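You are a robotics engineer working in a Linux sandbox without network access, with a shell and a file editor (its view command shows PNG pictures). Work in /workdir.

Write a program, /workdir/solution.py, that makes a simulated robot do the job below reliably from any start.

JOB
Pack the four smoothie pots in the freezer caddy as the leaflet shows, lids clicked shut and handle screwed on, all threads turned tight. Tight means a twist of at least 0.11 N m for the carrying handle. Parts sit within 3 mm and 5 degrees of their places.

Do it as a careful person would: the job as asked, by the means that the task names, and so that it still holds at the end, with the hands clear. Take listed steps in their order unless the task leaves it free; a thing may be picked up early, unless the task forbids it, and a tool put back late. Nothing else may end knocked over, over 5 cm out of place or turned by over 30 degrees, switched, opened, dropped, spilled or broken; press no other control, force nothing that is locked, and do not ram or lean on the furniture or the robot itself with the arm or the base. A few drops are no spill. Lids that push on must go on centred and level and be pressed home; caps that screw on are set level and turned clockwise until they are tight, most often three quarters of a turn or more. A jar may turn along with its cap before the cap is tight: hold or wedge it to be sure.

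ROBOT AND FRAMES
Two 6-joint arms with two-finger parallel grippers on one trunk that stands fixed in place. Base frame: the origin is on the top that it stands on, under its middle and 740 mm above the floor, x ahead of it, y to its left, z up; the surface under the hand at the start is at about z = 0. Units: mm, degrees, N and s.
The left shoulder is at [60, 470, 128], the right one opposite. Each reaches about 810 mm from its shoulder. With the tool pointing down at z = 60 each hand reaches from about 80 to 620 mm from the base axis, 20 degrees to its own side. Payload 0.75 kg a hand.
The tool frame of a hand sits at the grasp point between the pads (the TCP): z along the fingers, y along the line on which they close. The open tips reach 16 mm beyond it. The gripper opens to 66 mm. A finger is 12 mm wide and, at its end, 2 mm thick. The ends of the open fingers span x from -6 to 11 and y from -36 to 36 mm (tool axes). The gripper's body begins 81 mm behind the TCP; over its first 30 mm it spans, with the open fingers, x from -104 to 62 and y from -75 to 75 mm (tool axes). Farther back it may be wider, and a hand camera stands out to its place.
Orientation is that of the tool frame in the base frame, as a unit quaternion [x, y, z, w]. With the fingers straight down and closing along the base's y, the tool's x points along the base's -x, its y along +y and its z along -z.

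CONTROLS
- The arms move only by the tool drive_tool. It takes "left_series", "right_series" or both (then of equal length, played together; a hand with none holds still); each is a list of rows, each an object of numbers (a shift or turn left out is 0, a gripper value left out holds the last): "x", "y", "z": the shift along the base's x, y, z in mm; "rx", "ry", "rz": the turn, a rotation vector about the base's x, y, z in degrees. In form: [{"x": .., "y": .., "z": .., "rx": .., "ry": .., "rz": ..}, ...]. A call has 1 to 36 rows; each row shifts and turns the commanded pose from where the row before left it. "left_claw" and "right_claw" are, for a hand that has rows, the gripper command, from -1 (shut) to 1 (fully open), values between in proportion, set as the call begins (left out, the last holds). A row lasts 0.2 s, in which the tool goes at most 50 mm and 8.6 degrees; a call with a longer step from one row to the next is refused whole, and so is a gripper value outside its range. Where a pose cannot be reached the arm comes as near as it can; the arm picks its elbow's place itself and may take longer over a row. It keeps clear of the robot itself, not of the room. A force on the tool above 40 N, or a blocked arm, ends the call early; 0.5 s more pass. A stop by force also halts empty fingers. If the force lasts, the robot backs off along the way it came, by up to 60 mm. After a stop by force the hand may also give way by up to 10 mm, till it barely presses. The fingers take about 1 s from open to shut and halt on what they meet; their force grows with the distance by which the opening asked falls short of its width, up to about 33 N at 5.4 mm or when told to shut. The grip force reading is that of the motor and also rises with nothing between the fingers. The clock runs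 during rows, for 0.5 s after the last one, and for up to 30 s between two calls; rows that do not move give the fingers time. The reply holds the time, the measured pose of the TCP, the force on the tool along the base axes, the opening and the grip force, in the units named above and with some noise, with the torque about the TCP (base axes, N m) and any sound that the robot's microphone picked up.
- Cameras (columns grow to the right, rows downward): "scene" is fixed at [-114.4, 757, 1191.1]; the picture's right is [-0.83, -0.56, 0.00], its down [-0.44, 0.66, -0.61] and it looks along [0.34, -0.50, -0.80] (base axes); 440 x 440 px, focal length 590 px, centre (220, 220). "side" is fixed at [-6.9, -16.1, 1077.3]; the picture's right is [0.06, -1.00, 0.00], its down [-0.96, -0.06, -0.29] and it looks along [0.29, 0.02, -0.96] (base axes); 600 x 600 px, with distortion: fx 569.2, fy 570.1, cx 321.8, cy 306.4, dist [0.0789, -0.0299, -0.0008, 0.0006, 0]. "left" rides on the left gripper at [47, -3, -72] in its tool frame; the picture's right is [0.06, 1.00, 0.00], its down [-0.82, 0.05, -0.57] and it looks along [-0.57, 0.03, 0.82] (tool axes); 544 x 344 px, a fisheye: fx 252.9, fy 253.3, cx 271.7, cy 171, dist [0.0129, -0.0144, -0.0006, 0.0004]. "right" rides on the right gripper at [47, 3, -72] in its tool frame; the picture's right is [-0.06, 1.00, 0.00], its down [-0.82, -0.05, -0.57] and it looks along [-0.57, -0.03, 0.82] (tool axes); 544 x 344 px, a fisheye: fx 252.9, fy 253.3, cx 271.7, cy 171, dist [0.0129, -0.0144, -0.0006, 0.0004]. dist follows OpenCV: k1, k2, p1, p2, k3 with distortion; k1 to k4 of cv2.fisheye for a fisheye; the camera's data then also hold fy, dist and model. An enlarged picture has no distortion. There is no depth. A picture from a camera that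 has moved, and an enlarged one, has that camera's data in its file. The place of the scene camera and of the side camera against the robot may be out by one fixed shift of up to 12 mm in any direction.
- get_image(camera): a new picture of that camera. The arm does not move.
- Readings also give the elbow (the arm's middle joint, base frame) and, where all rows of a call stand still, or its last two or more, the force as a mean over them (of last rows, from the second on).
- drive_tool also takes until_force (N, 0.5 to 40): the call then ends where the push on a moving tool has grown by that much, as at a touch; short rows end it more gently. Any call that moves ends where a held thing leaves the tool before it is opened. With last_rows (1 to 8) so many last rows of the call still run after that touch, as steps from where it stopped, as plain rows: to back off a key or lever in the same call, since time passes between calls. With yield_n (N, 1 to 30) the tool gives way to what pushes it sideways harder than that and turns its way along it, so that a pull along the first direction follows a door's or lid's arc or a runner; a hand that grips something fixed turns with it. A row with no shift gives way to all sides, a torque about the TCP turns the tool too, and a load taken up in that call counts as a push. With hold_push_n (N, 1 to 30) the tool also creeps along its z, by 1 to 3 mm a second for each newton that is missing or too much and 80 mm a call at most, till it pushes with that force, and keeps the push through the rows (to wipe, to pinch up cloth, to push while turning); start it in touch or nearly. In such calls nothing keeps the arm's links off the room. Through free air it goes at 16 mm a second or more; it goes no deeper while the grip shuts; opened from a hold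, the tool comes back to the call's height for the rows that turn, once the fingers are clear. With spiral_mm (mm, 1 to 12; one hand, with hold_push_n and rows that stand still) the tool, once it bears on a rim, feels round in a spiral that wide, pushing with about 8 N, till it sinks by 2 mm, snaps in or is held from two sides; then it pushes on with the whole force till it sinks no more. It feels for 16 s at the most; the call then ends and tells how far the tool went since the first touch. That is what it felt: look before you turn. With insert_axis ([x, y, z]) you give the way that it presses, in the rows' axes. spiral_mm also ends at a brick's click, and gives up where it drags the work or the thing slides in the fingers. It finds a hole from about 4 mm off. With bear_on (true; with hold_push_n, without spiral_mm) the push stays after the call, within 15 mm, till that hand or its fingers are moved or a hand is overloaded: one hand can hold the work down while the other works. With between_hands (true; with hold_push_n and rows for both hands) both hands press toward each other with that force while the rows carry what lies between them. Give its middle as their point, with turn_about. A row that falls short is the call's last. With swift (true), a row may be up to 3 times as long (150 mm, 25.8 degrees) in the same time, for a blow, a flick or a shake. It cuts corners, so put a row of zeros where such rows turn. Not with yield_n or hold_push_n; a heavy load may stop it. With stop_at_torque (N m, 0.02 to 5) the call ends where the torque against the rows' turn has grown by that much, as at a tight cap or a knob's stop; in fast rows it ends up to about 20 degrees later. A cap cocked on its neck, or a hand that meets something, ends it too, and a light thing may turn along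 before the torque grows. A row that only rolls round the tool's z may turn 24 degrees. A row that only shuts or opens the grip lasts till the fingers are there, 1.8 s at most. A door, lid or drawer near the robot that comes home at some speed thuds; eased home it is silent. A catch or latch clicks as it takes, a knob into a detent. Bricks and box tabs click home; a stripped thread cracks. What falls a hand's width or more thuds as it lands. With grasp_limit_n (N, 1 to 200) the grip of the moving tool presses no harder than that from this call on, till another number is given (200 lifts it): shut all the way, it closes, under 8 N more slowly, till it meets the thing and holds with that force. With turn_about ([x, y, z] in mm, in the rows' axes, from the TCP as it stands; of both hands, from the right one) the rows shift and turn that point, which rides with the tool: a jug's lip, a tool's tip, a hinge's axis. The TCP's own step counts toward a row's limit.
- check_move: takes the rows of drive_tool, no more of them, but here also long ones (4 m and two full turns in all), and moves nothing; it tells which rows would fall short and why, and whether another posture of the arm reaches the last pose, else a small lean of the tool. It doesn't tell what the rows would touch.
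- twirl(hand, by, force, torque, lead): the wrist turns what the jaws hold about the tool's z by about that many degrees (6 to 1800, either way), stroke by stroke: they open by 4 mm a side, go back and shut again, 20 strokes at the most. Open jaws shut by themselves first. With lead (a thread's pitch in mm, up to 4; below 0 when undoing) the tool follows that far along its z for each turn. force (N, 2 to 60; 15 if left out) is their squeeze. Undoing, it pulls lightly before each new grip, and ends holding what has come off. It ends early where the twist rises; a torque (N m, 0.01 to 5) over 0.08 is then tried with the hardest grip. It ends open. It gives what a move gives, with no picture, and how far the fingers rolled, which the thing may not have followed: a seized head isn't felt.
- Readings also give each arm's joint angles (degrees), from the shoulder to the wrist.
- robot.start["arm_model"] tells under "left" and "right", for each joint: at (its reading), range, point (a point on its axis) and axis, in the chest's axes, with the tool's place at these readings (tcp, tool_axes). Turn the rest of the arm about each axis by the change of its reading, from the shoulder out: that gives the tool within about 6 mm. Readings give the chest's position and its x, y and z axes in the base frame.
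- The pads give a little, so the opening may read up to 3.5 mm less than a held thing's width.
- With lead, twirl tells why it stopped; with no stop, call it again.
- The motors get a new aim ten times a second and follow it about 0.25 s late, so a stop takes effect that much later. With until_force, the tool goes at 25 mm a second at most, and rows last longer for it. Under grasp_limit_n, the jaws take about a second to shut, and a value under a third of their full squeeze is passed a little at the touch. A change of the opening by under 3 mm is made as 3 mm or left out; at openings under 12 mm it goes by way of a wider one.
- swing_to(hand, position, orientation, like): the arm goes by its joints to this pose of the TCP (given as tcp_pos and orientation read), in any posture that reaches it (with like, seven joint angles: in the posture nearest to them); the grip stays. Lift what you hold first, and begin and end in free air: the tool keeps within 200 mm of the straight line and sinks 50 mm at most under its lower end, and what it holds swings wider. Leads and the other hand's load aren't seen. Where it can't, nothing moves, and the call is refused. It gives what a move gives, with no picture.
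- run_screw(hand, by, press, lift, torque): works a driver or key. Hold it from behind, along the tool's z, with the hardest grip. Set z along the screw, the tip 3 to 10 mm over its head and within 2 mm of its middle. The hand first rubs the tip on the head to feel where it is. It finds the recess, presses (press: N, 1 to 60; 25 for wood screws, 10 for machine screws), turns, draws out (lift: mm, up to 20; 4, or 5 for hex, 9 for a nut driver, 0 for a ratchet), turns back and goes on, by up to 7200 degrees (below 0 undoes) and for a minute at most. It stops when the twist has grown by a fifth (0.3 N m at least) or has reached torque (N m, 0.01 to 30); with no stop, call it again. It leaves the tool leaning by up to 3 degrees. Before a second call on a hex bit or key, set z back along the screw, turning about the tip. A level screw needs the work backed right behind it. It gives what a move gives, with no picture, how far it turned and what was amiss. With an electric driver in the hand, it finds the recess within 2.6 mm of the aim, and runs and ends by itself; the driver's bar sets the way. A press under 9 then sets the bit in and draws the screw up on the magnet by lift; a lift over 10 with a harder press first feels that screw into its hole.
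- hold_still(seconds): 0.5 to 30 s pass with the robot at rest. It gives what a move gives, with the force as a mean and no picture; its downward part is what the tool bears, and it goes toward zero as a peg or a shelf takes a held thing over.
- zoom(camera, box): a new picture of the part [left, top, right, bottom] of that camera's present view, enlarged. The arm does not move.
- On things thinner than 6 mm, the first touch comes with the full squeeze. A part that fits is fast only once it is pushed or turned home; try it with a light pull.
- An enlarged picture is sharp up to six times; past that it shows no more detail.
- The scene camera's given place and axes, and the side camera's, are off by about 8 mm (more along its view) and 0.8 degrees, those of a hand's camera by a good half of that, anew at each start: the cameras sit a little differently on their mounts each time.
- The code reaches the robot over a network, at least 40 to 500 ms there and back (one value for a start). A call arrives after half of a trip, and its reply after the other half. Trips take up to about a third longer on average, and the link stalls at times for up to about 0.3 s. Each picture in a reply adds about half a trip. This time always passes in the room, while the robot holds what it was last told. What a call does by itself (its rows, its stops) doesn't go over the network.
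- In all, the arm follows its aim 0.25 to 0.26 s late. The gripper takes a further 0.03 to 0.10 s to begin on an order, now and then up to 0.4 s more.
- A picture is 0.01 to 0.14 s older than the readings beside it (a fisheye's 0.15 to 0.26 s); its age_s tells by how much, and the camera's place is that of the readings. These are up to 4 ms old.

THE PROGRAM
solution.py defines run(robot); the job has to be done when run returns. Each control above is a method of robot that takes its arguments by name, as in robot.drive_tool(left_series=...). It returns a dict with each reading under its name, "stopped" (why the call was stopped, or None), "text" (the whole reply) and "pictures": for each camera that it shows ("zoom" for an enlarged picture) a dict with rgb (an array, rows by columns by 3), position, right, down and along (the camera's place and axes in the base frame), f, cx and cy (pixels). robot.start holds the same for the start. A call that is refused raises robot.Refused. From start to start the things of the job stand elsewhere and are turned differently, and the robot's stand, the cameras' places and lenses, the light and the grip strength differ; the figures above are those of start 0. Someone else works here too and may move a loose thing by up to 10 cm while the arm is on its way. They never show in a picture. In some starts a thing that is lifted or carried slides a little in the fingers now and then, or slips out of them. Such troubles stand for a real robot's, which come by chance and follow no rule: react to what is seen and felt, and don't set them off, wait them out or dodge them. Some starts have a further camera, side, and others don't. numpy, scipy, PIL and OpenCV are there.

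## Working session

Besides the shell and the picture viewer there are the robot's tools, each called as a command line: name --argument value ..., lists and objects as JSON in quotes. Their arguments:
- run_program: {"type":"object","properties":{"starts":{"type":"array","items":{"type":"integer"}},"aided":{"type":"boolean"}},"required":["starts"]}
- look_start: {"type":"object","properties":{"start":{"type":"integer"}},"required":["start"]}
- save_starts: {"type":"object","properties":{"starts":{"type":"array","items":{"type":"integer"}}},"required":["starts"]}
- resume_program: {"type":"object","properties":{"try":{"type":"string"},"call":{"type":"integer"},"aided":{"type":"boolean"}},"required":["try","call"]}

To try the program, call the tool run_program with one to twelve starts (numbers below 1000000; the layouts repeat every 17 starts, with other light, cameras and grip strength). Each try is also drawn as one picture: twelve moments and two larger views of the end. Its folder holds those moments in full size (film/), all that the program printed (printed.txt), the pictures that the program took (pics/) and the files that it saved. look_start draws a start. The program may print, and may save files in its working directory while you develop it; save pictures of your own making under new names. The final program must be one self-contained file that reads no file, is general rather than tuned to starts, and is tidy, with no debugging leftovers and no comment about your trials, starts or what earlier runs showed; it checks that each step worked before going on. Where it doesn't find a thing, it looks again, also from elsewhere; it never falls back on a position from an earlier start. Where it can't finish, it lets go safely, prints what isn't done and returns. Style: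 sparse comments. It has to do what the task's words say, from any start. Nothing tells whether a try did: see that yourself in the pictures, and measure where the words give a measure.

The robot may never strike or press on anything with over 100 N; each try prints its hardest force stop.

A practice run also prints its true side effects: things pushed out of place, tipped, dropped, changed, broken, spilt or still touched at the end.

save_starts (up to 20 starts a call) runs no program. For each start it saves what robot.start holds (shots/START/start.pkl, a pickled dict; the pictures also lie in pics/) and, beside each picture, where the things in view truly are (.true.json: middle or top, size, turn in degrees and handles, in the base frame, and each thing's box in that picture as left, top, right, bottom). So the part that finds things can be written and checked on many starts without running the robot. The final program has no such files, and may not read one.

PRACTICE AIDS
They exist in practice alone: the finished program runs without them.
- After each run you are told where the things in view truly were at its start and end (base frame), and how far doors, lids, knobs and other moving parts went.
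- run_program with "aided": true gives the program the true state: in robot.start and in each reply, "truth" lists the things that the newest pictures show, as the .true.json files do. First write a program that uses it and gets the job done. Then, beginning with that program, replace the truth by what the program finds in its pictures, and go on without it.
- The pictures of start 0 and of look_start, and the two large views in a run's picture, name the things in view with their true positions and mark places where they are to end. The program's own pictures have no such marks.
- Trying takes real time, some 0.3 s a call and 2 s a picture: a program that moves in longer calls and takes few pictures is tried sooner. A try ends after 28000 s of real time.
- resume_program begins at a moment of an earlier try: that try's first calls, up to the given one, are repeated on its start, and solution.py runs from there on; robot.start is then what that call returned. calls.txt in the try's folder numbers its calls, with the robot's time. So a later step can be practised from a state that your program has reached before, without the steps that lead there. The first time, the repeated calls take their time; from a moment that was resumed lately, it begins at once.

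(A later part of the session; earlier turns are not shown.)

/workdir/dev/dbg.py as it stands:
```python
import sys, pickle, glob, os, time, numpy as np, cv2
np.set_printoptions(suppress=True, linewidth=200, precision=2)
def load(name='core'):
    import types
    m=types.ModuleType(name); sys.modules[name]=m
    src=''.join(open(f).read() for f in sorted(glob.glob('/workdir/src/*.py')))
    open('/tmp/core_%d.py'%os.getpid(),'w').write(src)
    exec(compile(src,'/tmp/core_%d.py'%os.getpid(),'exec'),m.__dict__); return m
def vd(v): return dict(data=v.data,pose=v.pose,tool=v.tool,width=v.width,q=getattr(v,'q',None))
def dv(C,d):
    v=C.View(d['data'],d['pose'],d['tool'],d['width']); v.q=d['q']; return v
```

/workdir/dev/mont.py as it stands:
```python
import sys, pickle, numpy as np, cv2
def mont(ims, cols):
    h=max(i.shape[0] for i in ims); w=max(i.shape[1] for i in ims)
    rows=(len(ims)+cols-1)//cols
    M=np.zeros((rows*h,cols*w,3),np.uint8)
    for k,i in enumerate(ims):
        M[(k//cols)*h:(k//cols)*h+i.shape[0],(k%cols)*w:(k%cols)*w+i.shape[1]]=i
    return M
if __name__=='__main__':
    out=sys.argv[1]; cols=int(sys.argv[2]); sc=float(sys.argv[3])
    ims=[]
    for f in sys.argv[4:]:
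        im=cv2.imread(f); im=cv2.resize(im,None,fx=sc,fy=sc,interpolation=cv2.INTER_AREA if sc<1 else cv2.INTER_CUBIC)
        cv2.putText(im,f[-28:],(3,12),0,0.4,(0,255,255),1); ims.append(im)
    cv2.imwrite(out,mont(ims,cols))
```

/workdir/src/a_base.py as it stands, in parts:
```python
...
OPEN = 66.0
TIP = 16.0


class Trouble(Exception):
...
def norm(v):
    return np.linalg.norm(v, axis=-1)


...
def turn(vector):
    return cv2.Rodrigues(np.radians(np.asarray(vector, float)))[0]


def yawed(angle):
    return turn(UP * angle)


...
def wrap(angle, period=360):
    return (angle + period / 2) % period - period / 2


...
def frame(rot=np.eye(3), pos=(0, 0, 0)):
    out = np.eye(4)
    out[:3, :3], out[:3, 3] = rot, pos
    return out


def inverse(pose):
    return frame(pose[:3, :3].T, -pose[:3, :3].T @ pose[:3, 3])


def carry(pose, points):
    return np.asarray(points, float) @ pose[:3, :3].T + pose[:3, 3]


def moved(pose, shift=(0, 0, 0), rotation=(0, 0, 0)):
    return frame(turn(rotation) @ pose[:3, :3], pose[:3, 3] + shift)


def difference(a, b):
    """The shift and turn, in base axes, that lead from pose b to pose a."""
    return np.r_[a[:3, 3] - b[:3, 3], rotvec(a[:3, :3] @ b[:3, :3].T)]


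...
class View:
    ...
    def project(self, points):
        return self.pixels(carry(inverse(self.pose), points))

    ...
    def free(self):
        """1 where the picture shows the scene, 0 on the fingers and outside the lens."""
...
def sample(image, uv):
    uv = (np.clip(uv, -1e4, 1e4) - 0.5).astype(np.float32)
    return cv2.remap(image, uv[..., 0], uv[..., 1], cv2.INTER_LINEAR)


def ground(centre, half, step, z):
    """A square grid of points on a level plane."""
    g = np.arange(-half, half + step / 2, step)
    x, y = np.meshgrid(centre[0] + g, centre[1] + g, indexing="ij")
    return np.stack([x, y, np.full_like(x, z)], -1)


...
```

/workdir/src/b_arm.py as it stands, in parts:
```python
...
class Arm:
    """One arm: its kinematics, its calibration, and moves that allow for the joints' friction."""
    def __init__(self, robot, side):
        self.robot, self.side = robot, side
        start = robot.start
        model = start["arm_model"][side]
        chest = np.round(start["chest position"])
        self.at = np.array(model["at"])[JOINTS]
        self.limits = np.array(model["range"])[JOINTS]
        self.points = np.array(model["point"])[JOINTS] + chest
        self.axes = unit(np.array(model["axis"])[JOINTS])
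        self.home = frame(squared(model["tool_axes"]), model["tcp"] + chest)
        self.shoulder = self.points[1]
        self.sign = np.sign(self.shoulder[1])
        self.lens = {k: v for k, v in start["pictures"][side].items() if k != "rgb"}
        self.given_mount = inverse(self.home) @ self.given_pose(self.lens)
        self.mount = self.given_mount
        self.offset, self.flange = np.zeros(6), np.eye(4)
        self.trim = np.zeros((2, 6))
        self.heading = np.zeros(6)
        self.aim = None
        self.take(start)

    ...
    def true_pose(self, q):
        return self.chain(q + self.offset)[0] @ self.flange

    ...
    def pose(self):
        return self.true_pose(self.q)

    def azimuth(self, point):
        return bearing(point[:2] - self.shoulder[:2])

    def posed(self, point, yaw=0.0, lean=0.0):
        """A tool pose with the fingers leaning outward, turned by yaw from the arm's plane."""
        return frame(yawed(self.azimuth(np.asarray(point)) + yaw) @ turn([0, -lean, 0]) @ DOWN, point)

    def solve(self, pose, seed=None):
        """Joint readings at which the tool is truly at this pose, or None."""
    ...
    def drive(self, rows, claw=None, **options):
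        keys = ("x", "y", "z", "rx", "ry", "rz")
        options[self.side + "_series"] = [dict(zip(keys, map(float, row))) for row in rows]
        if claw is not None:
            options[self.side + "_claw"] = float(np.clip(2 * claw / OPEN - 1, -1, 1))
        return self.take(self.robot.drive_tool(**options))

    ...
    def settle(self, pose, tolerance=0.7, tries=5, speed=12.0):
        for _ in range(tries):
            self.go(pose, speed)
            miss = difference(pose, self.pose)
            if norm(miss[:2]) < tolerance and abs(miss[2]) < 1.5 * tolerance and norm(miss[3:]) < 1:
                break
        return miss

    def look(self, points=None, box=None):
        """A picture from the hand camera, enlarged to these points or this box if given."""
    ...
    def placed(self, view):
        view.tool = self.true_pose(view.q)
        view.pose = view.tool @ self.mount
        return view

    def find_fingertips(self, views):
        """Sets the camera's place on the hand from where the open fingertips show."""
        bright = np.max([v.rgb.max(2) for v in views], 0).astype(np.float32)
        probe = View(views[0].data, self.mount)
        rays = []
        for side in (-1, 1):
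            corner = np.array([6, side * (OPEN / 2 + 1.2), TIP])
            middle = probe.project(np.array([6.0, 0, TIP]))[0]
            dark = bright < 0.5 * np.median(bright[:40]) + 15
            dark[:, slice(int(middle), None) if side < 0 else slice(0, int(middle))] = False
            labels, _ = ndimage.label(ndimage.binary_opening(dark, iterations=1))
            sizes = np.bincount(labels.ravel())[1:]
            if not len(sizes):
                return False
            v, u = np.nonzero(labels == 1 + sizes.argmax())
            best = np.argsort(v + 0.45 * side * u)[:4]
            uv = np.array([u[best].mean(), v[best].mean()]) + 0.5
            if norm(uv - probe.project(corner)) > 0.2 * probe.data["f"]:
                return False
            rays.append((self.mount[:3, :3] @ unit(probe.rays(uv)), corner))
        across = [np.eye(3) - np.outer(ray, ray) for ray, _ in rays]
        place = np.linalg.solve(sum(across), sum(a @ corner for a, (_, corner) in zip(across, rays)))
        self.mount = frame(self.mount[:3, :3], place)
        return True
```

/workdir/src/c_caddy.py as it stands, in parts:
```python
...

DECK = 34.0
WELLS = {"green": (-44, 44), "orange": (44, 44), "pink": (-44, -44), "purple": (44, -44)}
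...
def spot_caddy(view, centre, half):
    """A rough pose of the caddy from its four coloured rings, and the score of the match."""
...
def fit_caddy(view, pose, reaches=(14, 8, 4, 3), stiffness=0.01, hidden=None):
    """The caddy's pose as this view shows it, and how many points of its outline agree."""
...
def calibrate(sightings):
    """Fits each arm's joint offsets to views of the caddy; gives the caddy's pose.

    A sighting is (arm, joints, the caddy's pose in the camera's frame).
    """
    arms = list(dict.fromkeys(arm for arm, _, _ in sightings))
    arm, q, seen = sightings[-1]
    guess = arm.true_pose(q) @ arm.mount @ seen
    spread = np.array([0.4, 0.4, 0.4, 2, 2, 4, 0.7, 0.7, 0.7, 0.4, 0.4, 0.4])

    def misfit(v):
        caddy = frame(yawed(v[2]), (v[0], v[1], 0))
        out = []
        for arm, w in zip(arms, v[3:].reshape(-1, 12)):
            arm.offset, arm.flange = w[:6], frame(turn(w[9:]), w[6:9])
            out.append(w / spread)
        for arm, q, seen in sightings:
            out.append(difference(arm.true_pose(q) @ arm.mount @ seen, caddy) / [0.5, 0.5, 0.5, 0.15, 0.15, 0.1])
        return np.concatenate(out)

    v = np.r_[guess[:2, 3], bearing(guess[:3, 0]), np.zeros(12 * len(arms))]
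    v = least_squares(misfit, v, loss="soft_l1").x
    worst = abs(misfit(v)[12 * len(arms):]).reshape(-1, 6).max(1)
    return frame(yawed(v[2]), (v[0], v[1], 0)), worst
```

```bash
cd /workdir; python3 - <<'EOF'
import re
s=open('src/b_arm.py').read()
s=s.replace("OPEN / 2 + 1.2","OPEN / 2 + 0.35").replace("np.zeros(6), np.eye(4)","np.zeros(6), frame(pos=FINGER_LINE)")
open('src/b_arm.py','w').write(s)
s=open('src/a_base.py').read()
s=s.replace("TIP = 16.0\n","TIP = 16.0\nFINGER_LINE = np.array([2.3, 0.0, 0.0])\n")
open('src/a_base.py','w').write(s)
s=open('src/c_caddy.py').read()
s=s.replace("DECK = 34.0","DECK = 36.0").replace("frame(turn(w[9:]), w[6:9])","frame(turn(w[9:]), w[6:9] + FINGER_LINE)")
s=s.replace("[0.4, 0.4, 0.4, 2, 2, 4, 0.7, 0.7, 0.7, 0.4, 0.4, 0.4]","[0.6, 0.4, 0.4, 2, 2, 4, 0.7, 0.5, 0.7, 0.4, 0.4, 0.4]")
open('src/c_caddy.py','w').write(s)
EOF
cat > dev/recal.py <<'EOF'
import sys; sys.path.insert(0,'/workdir/dev')
from dbg import *
C=load(); globals().update({k:v for k,v in C.__dict__.items() if not k.startswith('__')})
import json
class R: pass
for fn in sys.argv[1:]:
    D=pickle.load(open(fn,'rb')); r=R(); r.start=D['start']; A={s:Arm(r,s) for s in('left','right')}; sight=[]
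    for s,a in A.items():
        vs=[dv(C,d) for side,d in D['cal'] if side==s]; a.find_fingertips(vs)
        for v in vs:
            a.placed(v); g,sc=spot_caddy(v,D['caddy'][:2,3],150); g,n=fit_caddy(v,g); sight.append((a,v.q,inverse(v.pose)@g))
    cad,w=calibrate(sight); print(fn,cad[:3,3],r.start['truth'][0]['centre'],w.max().round(1),[a.flange[:3,3] for a in A.values()])
    n=int(fn.split('start')[1].split('/')[0]); Tr={}
    for f in glob.glob(f'shots/{n}/pics/*.true.json'):
        for t in json.load(open(f))['things']: Tr[(t['name'],tuple(t['centre']))]=t
    pickle.dump(dict(caddy=cad,truth=list(Tr.values()),survey=[(s,vd(A[s].placed(dv(C,d)))) for s,d in D['survey']],cal=[(s,vd(A[s].placed(dv(C,d)))) for s,d in D['cal']]),open(f'dev/sv{n}.pkl','wb'))
EOF
python3 dev/recal.py runs/00[78]_*/data.pkl
cat > dev/ortho.py <<'EOF'
import sys; sys.path.insert(0,'/workdir/dev')
from dbg import *
from mont import mont
C=load(); globals().update({k:v for k,v in C.__dict__.items() if not k.startswith('__')})
ims=[]
for n in sys.argv[2:]:
    D=pickle.load(open(f'dev/sv{n}.pkl','rb')); row=[]
    for side,sg in(('left',1),('right',-1)):
        g=ground((290,sg*300),330,1.5,float(sys.argv[1])); acc=0; W=0
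        for s,d in D['survey']:
            if s!=side: continue
            v=dv(C,d); uv=v.project(g); ray=g-v.pose[:3,3]; w=sample(v.free(),uv)*(abs(ray[...,2])/norm(ray))**12
            acc=acc+sample(v.rgb,uv)*w[...,None]; W=W+w
        row.append((acc/(W[...,None]+1e-9)).astype(np.uint8)[::-1,::-1,::-1])
    ims.append(np.concatenate(row,1))
cv2.imwrite('dev/m1.png',mont(ims,2))
EOF
python3 dev/ortho.py 15 1 2 6 9 13 15
```

```text
runs/007_start7/data.pkl [375.61 -46.54   0.  ] [374.0, -49.0, 24.0] 2.4 [array([ 2.41, -0.2 ,  0.5 ]), array([ 2.19,  0.4 , -0.18])]
runs/008_start1/data.pkl [349.79 -29.5    0.  ] [358.0, -32.0, 24.0] 1.9 [array([2.33, 0.18, 0.1 ]), array([ 2.13, -0.11,  0.07])]
runs/008_start13/data.pkl [353.79 -46.27   0.  ] [351.0, -44.0, 24.0] 1.0 [array([ 2.33,  0.02, -0.19]), array([2.41, 0.06, 0.24])]
runs/008_start15/data.pkl [298.78   0.78   0.  ] [296.0, 1.0, 24.0] 1.6 [array([ 2.35,  0.04, -0.44]), array([ 2.85, -0.02, -0.11])]
runs/008_start16/data.pkl [347.83  55.63   0.  ] [344.0, 53.0, 24.0] 2.0 [array([2.74, 0.11, 0.33]), array([ 2.39,  0.04, -0.42])]
runs/008_start2/data.pkl [319.06  50.62   0.  ] [322.0, 50.0, 24.0] 0.8 [array([ 2.07, -0.05,  0.14]), array([2.45, 0.14, 0.13])]
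runs/008_start3/data.pkl [343.76  47.     0.  ] [348.0, 46.0, 24.0] 1.8 [array([2.49, 0.12, 0.11]), array([ 2.89,  0.1 , -0.15])]
runs/008_start4/data.pkl [352.3   13.91   0.  ] [348.0, 15.0, 24.0] 1.4 [array([ 2.6 , -0.08,  0.09]), array([ 1.91,  0.11, -0.68])]
runs/008_start6/data.pkl [354.51 -49.57   0.  ] [354.0, -44.0, 24.0] 1.5 [array([ 2.16, -0.07,  0.28]), array([2.39, 0.21, 0.23])]
runs/008_start9/data.pkl [208.81   8.     0.  ] [208.0, 11.0, 24.0] 0.7 [array([ 2.54, -0.14,  0.02]), array([ 1.87,  0.11, -0.23])]
```

View /workdir/dev/m1.png

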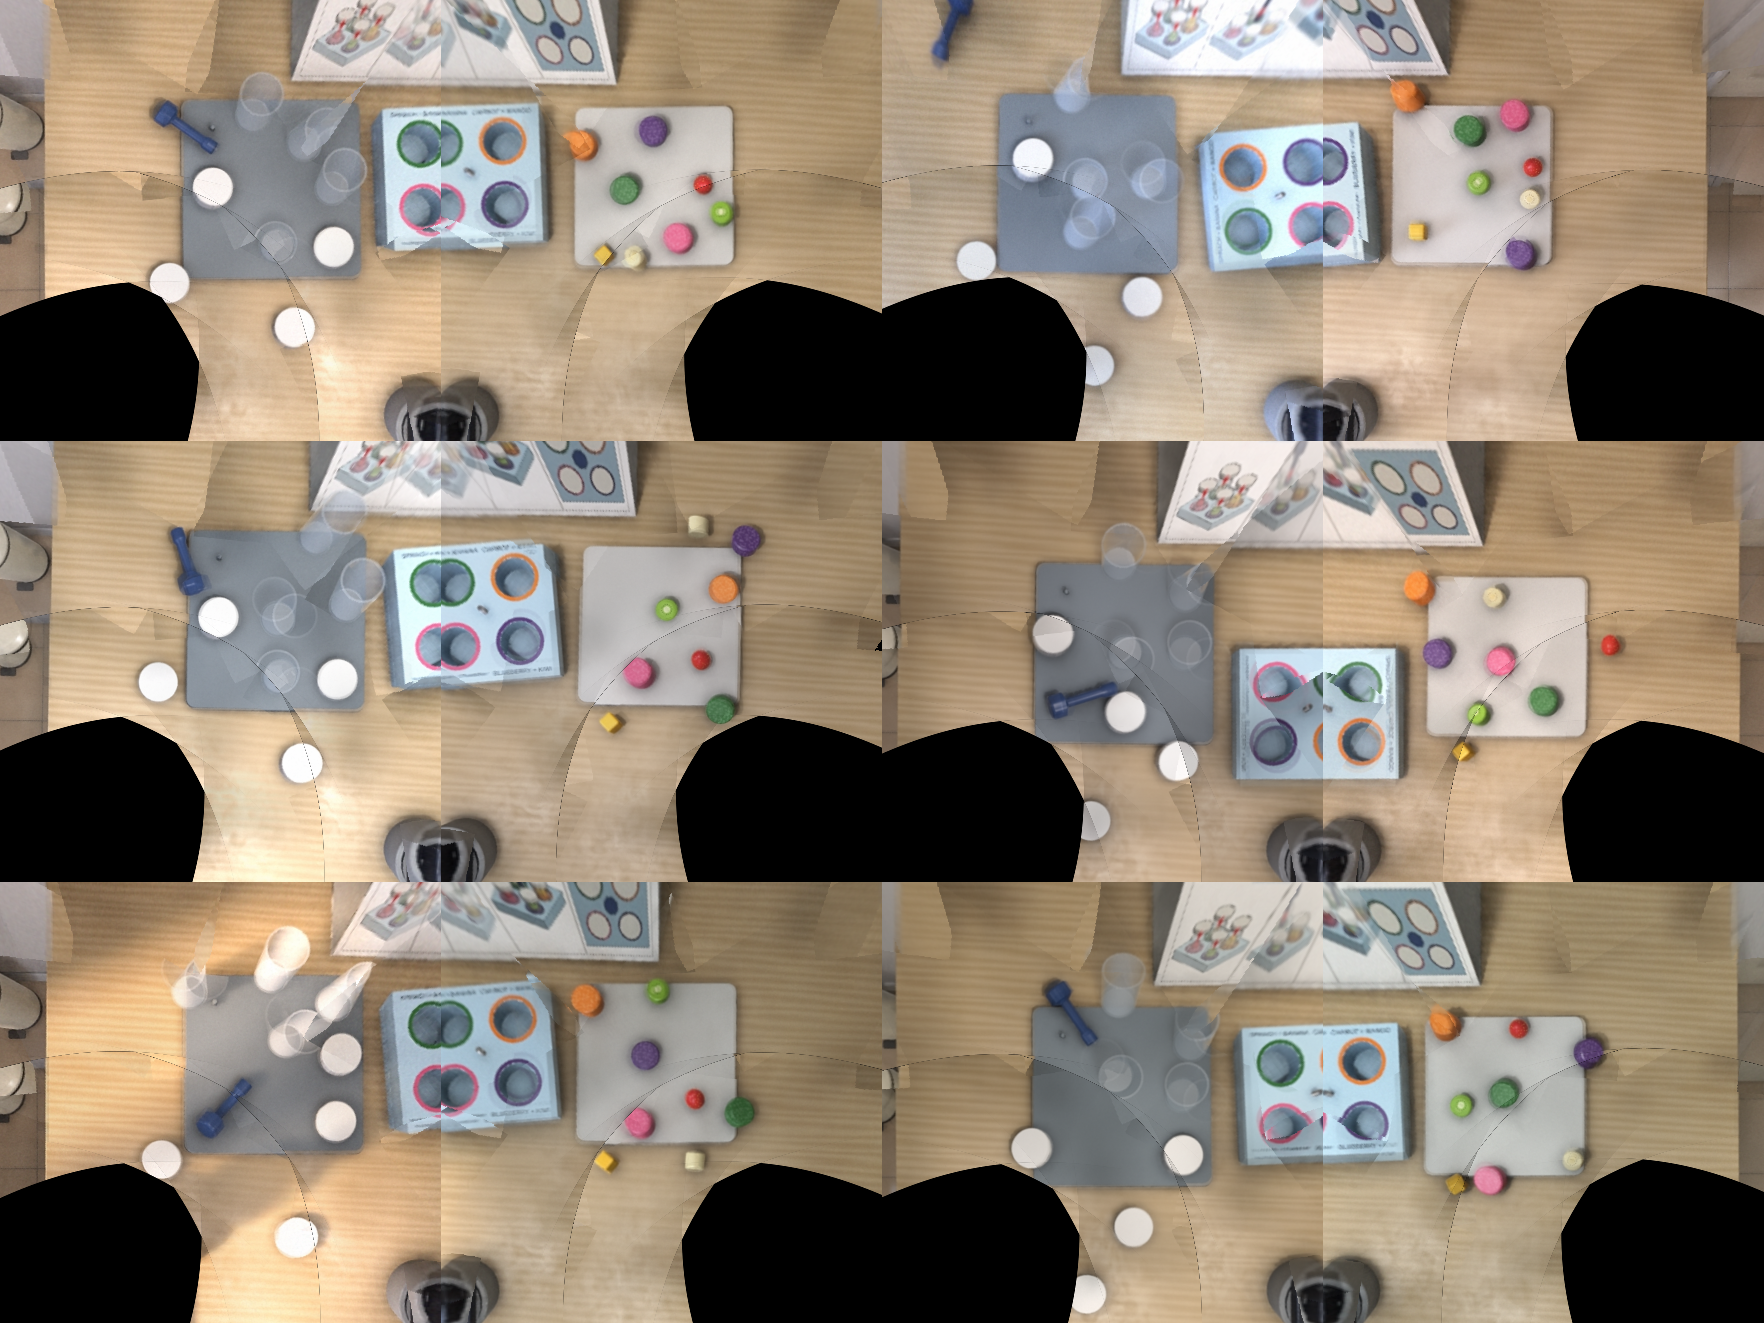

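```bash
cd /workdir; cat > dev/exp.py <<'EOF'
import sys
sys.path.insert(0,'/workdir/dev')
from dbg import *
C=load(); globals().update({k:v for k,v in C.__dict__.items() if not k.startswith('__')})
out=open('out.txt','w')
def P(*a): print(*a,file=out,flush=True)
def park(a): a.go(a.posed([260,a.sign*330,230]))
def cal_true(robot,arms):
    t=[t for t in robot.start['truth'] if 'caddy' in t['name']][0]; caddy=frame(yawed(t['yaw']),t['centre'][:2]+[0])
    for a in arms: park(a)
    for a in arms:
        views=[]
        for yaw,lean,dist in((0,20,150),(45,10,130),(-45,10,130),(0,0,110),(25,30,190),(-25,30,190)):
            c=caddy[:3,3]+UP*DECK
            for extra in (0,8,16,24,32):
                pose=a.posed(c,yaw,lean+extra); ray=pose[:3,:3]@turn([0,-12,0])@UP
                pose[:3,3]=c-ray*(dist+100)-pose[:3,:3]@a.mount[:3,3]
                if a.solve(pose) is not None and pose[2,3]>125: break
            else: continue
            a.go(pose,rest=2); views.append(a.look(box=[140,0,404,264]))
        a.find_fingertips(views); obs=[]
        for v in views:
            a.placed(v); g,sc=spot_caddy(v,caddy[:2,3],150); g,n=fit_caddy(v,g); obs.append((v.q,inverse(v.pose)@g))
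        def f(v):
            a.offset=v[:6]; a.flange=frame(turn(v[9:12]),v[6:9]+FINGER_LINE); cad=moved(caddy,[v[12],v[13],0],[0,0,v[14]])
            return np.r_[v/[.6,.4,.4,2,2,4,.7,.5,.7,.4,.4,.4,.2,.2,.3],np.concatenate([difference(a.true_pose(q)@a.mount@g,cad)/[.5,.5,.5,.15,.15,.1] for q,g in obs])]
        f(least_squares(f,np.zeros(15),loss='soft_l1').x); park(a)
    return caddy
def save_state(arms,caddy,fn): pickle.dump((caddy,[(a.offset,a.flange,a.mount,a.trim,a.given_mount) for a in arms]),open(fn,'wb'))
def load_state(arms,fn):
    caddy,st=pickle.load(open(fn,'rb'))
    for a,s in zip(arms,st): a.offset,a.flange,a.mount,a.trim,a.given_mount=s
    return caddy
def near(robot,name,p,cam='side'):
    T=[t for t in robot.get_image(camera=cam)['truth'] if name in t['name']]
    if not T: return None
    t=min(T,key=lambda t:norm(np.array(t['centre'])[:2]-p[:2])); return t
def tell(robot,name,p,cam='side'):
    t=near(robot,name,p,cam); P('   truth',name,None if t is None else (np.array(t['centre'])-np.r_[p[:2],0],'tilt',t['tilt'],t['foot_top_z']))
def st(a,tag):
    r=a.reply; s=a.side; extra=[l for l in r['text'].split('\n') if not any(k in l for k in('clock','left_','right_','chest','joints allow'))]
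    P(tag,'pinch',carry(a.pose,[0,0,13]),'F',r[s+'_contact_force'],'M',r[s+'_moment'],'w',a.width,r[s+'_gripper_force'],r['stopped'] or '',extra or '')
def pinch(a,p,yaw=0,lean=0):
    pose=a.posed(np.array(p,float),yaw,lean); pose[:3,3]-=pose[:3,:3]@[0,0,13]; return pose
def lower(a,pose,hs,tol=.7):
    for h in hs[:-1]: a.go(moved(pose,UP*h),speed=12); P('   at',h,difference(moved(pose,UP*h),a.pose))
    m=a.settle(moved(pose,UP*hs[-1]),tol,speed=6); P('   at',hs[-1],m)
VIEWS=[]
def shot(a,tag,**k):
    if not k: k=dict(box=[150,0,394,244])
    v=a.look(**k); VIEWS.append((tag,vd(v))); pickle.dump(VIEWS,open('views.pkl','wb')); return v
EOF
cat > solution.py <<'EOF'
import sys
sys.path.insert(0,'/workdir/dev')
from exp import *
def run(robot):
    L,R=arms=[Arm(robot,s) for s in('left','right')]
    caddy=cal_true(robot,arms); save_state(arms,caddy,'/workdir/dev/state1.pkl')
    Z=np.zeros(6)
    well=carry(caddy,(*WELLS['orange'],0)); P('well',well)
    a=L; p=np.array([350,130,70-14.]); g=pinch(a,p,0,28)
    a.go(moved(g,UP*90)); lower(a,g,[45,30]); shot(a,'pot')
    lower(a,g,[15,5,0]); a.drive([Z],claw=0,grasp_limit_n=10); st(a,'grip'); tell(robot,'pot',p)
    a.go(moved(g,UP*70)); st(a,'lift'); shot(a,'held'); tell(robot,'pot',carry(a.pose,[0,0,13]))
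    t=pinch(a,np.r_[well[:2],DECK+48],0,28); a.go(moved(t,UP*45)); lower(a,t,[25,12,6]); v=shot(a,'over'); tell(robot,'pot',well)
    c,n=fit_caddy(v,caddy,(6,4,3),.3); P('caddy',n,difference(c,caddy))
    for h in (0,-6,-12,-18,-24,-30,-36,-42):
        a.go(moved(t,UP*h),speed=6); st(a,'h%d'%h)
    tell(robot,'pot',well); a.drive([Z],claw=66); st(a,'open'); a.go(moved(a.pose,UP*50),speed=12); shot(a,'in'); tell(robot,'pot',well); park(a)
    top=near(robot,'pot',well)['foot_top_z'][1]
    a=R
    for name,p,w,f,tipz in(('carrot',[408,-186,30-4.],41,8,top+1),('mango',[245,-214,30-7.],22,3,top-8)):
        yaw=0 if name=='carrot' else wrap(-138-a.azimuth(np.array(p)),90)
        g=pinch(a,p,yaw,15); a.go(moved(g,UP*90),claw=w+16); lower(a,g,[45,30]); shot(a,name)
        lower(a,g,[15,5,0]); a.drive([Z],claw=0,grasp_limit_n=f); st(a,'grip'); a.drive([Z]*4); st(a,'grip')
        a.go(moved(g,UP*100)); st(a,'lift'); shot(a,'held'); tell(robot,name,carry(a.pose,[0,0,13]))
        t=pinch(a,np.r_[well[:2],tipz+3],0,15); a.go(moved(t,UP*55)); lower(a,t,[35,25]); v=shot(a,'over')
        lower(a,t,[12,5,0]); shot(a,'down'); tell(robot,name,well); a.drive([Z],claw=a.width+4); st(a,'open'); a.go(moved(a.pose,UP*50),speed=12); shot(a,'in'); tell(robot,name,well)
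    park(a)
    a=L; p=np.array([350,310,8+6.]); g=pinch(a,p,0,28); g=pinch(a,p+UP*2.5,0,28)
    a.go(moved(g,UP*120)); lower(a,g,[45,30]); shot(a,'lid')
    lower(a,g,[15,5,0]); a.drive([Z],claw=0,grasp_limit_n=15); st(a,'grip'); tell(robot,'lid',p)
    a.go(moved(g,UP*120)); st(a,'lift'); shot(a,'held'); tell(robot,'lid',carry(a.pose,[0,0,13]))
    t=pinch(a,np.r_[well[:2],top+8.5],0,28); a.go(moved(t,UP*45)); lower(a,t,[25,12,6]); v=shot(a,'over'); tell(robot,'lid',well)
    for h in (2,-2,-6,-10,-15,-20,-26,-32):
        a.go(moved(t,UP*h),speed=6); st(a,'h%d'%h)
    tell(robot,'lid',well); a.go(a.pose); a.drive([Z],claw=66); st(a,'open'); a.go(moved(a.pose,UP*50),speed=12); shot(a,'in'); tell(robot,'lid',well); park(a)
EOF
```

```text
(no output)
```

run_program --starts '[1]' --aided true

```text
start 1: the program crashed; ended at 182 s after 129 calls; force stops 0; side effects: none; picture: runs/009_start1/film.png
truly, at the start (base frame, mm): freezer caddy middle [358.0, -32.0, 24.0], turned -88.0 degrees; freezer pot middle [460.0, 249.0, 39.0], turned 92.0 degrees; frozen spinach block middle [342.0, -249.0, 19.0], turned -4.0 degrees; banana chunk middle [237.0, -264.0, 20.0], turned -149.0 degrees; freezer pot middle [417.0, 172.0, 39.0], turned -93.0 degrees; frozen carrot block middle [408.0, -186.0, 19.0], turned -58.0 degrees; mango cube middle [245.0, -214.0, 19.0], turned -138.0 degrees; freezer pot middle [263.0, 214.0, 39.0], turned 47.0 degrees; frozen raspberry block middle [267.0, -329.0, 19.0], turned 127.0 degrees; hulled strawberry middle [350.0, -365.0, 22.0], turned -90.0 degrees; freezer pot middle [350.0, 130.0, 39.0], turned -90.0 degrees; frozen blueberry block middle [428.0, -291.0, 19.0], turned -76.0 degrees; kiwi chunk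 middle [304.0, -393.0, 17.0], turned -105.0 degrees; pot lid middle [350.0, 310.0, 14.0], turned -90.0 degrees; pot lid middle [207.0, 376.0, 10.0], turned 52.0 degrees; pot lid middle [140.0, 188.0, 6.0], turned -111.0 degrees
truly, at the end (base frame, mm): 
Traceback (most recent call last):
  File "solution.py", line 30, in run
    lower(a,g,[15,5,0]); a.drive([Z],claw=0,grasp_limit_n=15); st(a,'grip'); tell(robot,'lid',p)
    ~~~~~^^^^^^^^^^^^^^
  File "/workdir/dev/exp.py", line 46, in lower
    for h in hs[:-1]: a.go(moved(pose,UP*h),speed=12); P('   at',h,difference(moved(pose,UP*h),a.pose))
                      ~~~~^^^^^^^^^^^^^^^^^^^^^^^^^^^
  File "/tmp/core_1895.py", line 317, in go
    raise Trouble("a pose is out of the %s arm's reach" % self.side)
core.Trouble: a pose is out of the left arm's reach
```

```bash
cd /workdir; cat runs/009_start1/out.txt; python3 dev/mont.py dev/m1.png 5 0.65 $(ls runs/009_start1/pics/*_zoom.png | sort | tail -n +13)
```

```text
well [403.51 -74.44   0.  ]
   at 45 [ 0.42  1.49  1.43  0.12 -0.09 -0.01]
   at 30 [ 0.04  0.16  0.4  -0.42 -0.05  0.02]
   at 15 [-0.52 -0.01  0.15 -0.28 -0.08  0.21]
   at 5 [0.49 0.5  0.05 0.23 0.27 0.18]
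   at 0 [ 0.02  0.07  0.42  0.02 -0.02 -0.2 ]
grip pinch [351.11 130.61  55.14] F [1.0, -1.6, 7.9] M [0.4, 0.23, -0.07] w 52.4 8.7  
   truth pot (array([ 1.,  1., 39.]), 'tilt', 0, [8.0, 70.0])
lift pinch [349.25 127.17 126.74] F [0.2, 0.5, -10.4] M [-0.28, -0.13, -0.01] w 52.4 8.9  
   truth pot (array([  0.75,   0.83, 110.  ]), 'tilt', 0, [79.0, 141.0])
   at 25 [-0.46 -0.43  0.38 -0.15 -0.42  0.12]
   at 12 [-0.45 -0.9   4.21 -0.31  0.12  0.22]
   at 6 [ 1.03 -0.04 -0.09 -0.03 -0.3   0.18]
   truth pot (array([-2.51, -0.56, 76.  ]), 'tilt', 0, [45.0, 107.0])
caddy 113 [-0.01  2.11  0.05  0.24 -0.02  0.76]
h0 pinch [405.59 -76.48  84.91] F [3.0, -3.8, 5.3] M [0.27, 0.27, -0.01] w 52.4 8.7  
h-6 pinch [405.26 -75.99  79.48] F [9.9, -14.1, 9.8] M [0.33, 0.3, -0.04] w 52.4 9.7  
h-12 pinch [405.55 -75.95  76.99] F [9.3, -13.6, 11.6] M [0.27, 0.33, 0.03] w 52.8 9.7  
h-18 pinch [405.22 -75.41  73.62] F [0.9, 0.5, 8.1] M [-0.24, -0.12, 0.01] w 52.8 10.5  
h-24 pinch [405.02 -73.51  64.47] F [1.3, 2.5, 10.2] M [-0.31, 0.0, -0.01] w 53.2 8.8  
h-30 pinch [403.7  -70.32  49.07] F [2.6, -0.8, 11.8] M [0.47, 0.09, -0.04] w 51.3 9.1  
h-36 pinch [405.15 -72.86  49.13] F [-6.2, 13.4, 8.0] M [0.44, 0.34, -0.09] w 51.3 8.4  
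h-42 pinch [405.73 -73.42  45.33] F [3.4, -1.1, 14.5] M [0.28, 0.3, 0.05] w 51.7 8.9  
   truth pot (array([-2.51,  6.44, 58.  ]), 'tilt', 24, [14.0, 102.0])
open pinch [408.48 -70.68  41.59] F [5.7, -1.2, 14.7] M [0.38, 0.68, -0.31] w 65.4 0.0  
   truth pot (array([-3.51,  7.44, 56.  ]), 'tilt', 28, [11.0, 101.0])
   at 45 [-0.67 -1.81  0.24  0.24  0.05 -0.08]
   at 30 [ 0.09 -0.62 -0.9  -0.21  0.03  0.15]
   at 15 [ 0.15  1.25  1.38 -0.21  0.06  0.11]
   at 5 [-1.16  0.17  0.6   0.31  0.18 -0.32]
   at 0 [-0.11  0.1  -0.88  0.06  0.11 -0.05]
grip pinch [ 406.57 -186.01   24.41] F [-2.3, -2.1, 5.0] M [-0.05, 0.03, -0.07] w 36.9 7.0  
grip pinch [ 406.57 -186.01   24.41] F [-2.0, -2.5, 5.3] M [0.02, 0.06, -0.06] w 36.9 6.8  
lift pinch [ 408.78 -184.62  124.07] F [-2.0, -0.4, -10.4] M [0.16, -0.32, 0.01] w 36.9 7.7  
   truth carrot (array([  1.22,   0.62, 119.  ]), 'tilt', 0, [108.0, 130.0])
   at 35 [ 0.72  0.31  0.56 -0.13 -0.3   0.01]
   at 25 [ 0.39  0.01 -0.19 -0.04 -0.26 -0.04]
   at 12 [ 0.02 -0.13 -0.47  0.29  0.06  0.12]
   at 5 [-1.33 -0.43 -2.25 -0.25  0.15  0.02]
   at 0 [-0.69  0.07 -0.87 -0.18  0.15 -0.21]
   truth carrot (array([  0.49,   0.44, 107.  ]), 'tilt', 4, [94.0, 120.0])
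open pinch [403.45 -74.76 104.3 ] F [-11.1, -13.2, -3.3] M [0.32, -0.21, 0.06] w 42.2 0.1  
   truth carrot None
   at 45 [ 0.06  0.68  2.42  0.3  -0.12  0.32]
   at 30 [-0.04  0.42  0.05  0.12 -0.42  0.38]
   at 15 [ 0.83  0.59  0.35 -0.03 -0.09  0.09]
   at 5 [-0.63  0.71  1.01 -0.14 -0.05  0.03]
   at 0 [-0.33  0.22  0.59 -0.02  0.01  0.07]
grip pinch [ 245.02 -214.66   21.01] F [0.1, -3.1, 3.5] M [0.14, -0.02, 0.02] w 21.3 2.3  
grip pinch [ 244.9  -214.78   21.04] F [-1.0, -2.4, 4.4] M [0.11, -0.01, 0.05] w 20.9 3.2  
lift pinch [ 245.35 -215.21  123.05] F [1.4, 1.0, -9.9] M [0.31, -0.17, 0.06] w 20.9 2.8  
   truth mango None
   at 35 [ 1.67 -0.01  2.72  0.55 -0.11 -0.4 ]
   at 25 [ 0.04 -0.17  1.04  0.05 -0.17  0.14]
   at 12 [-0.7   0.22 -0.52  0.02  0.02 -0.28]
   at 5 [-1.26  0.14 -2.64 -0.27  0.32 -0.12]
   at 0 [-0.16 -0.26 -0.59 -0.03 -0.01  0.37]
   truth mango None
open pinch [401.61 -73.9   91.74] F [-0.8, -2.7, 2.9] M [0.23, -0.31, 0.01] w 25.1 0.1  
   truth mango None
   at 45 [-0.25 -0.84  1.26 -0.12 -0.24 -0.1 ]
   at 30 [-0.02 -0.25  0.59 -0.05 -0.    0.2 ]
   at 15 [ 0.28  0.04 -0.22  0.07 -0.    0.18]
```

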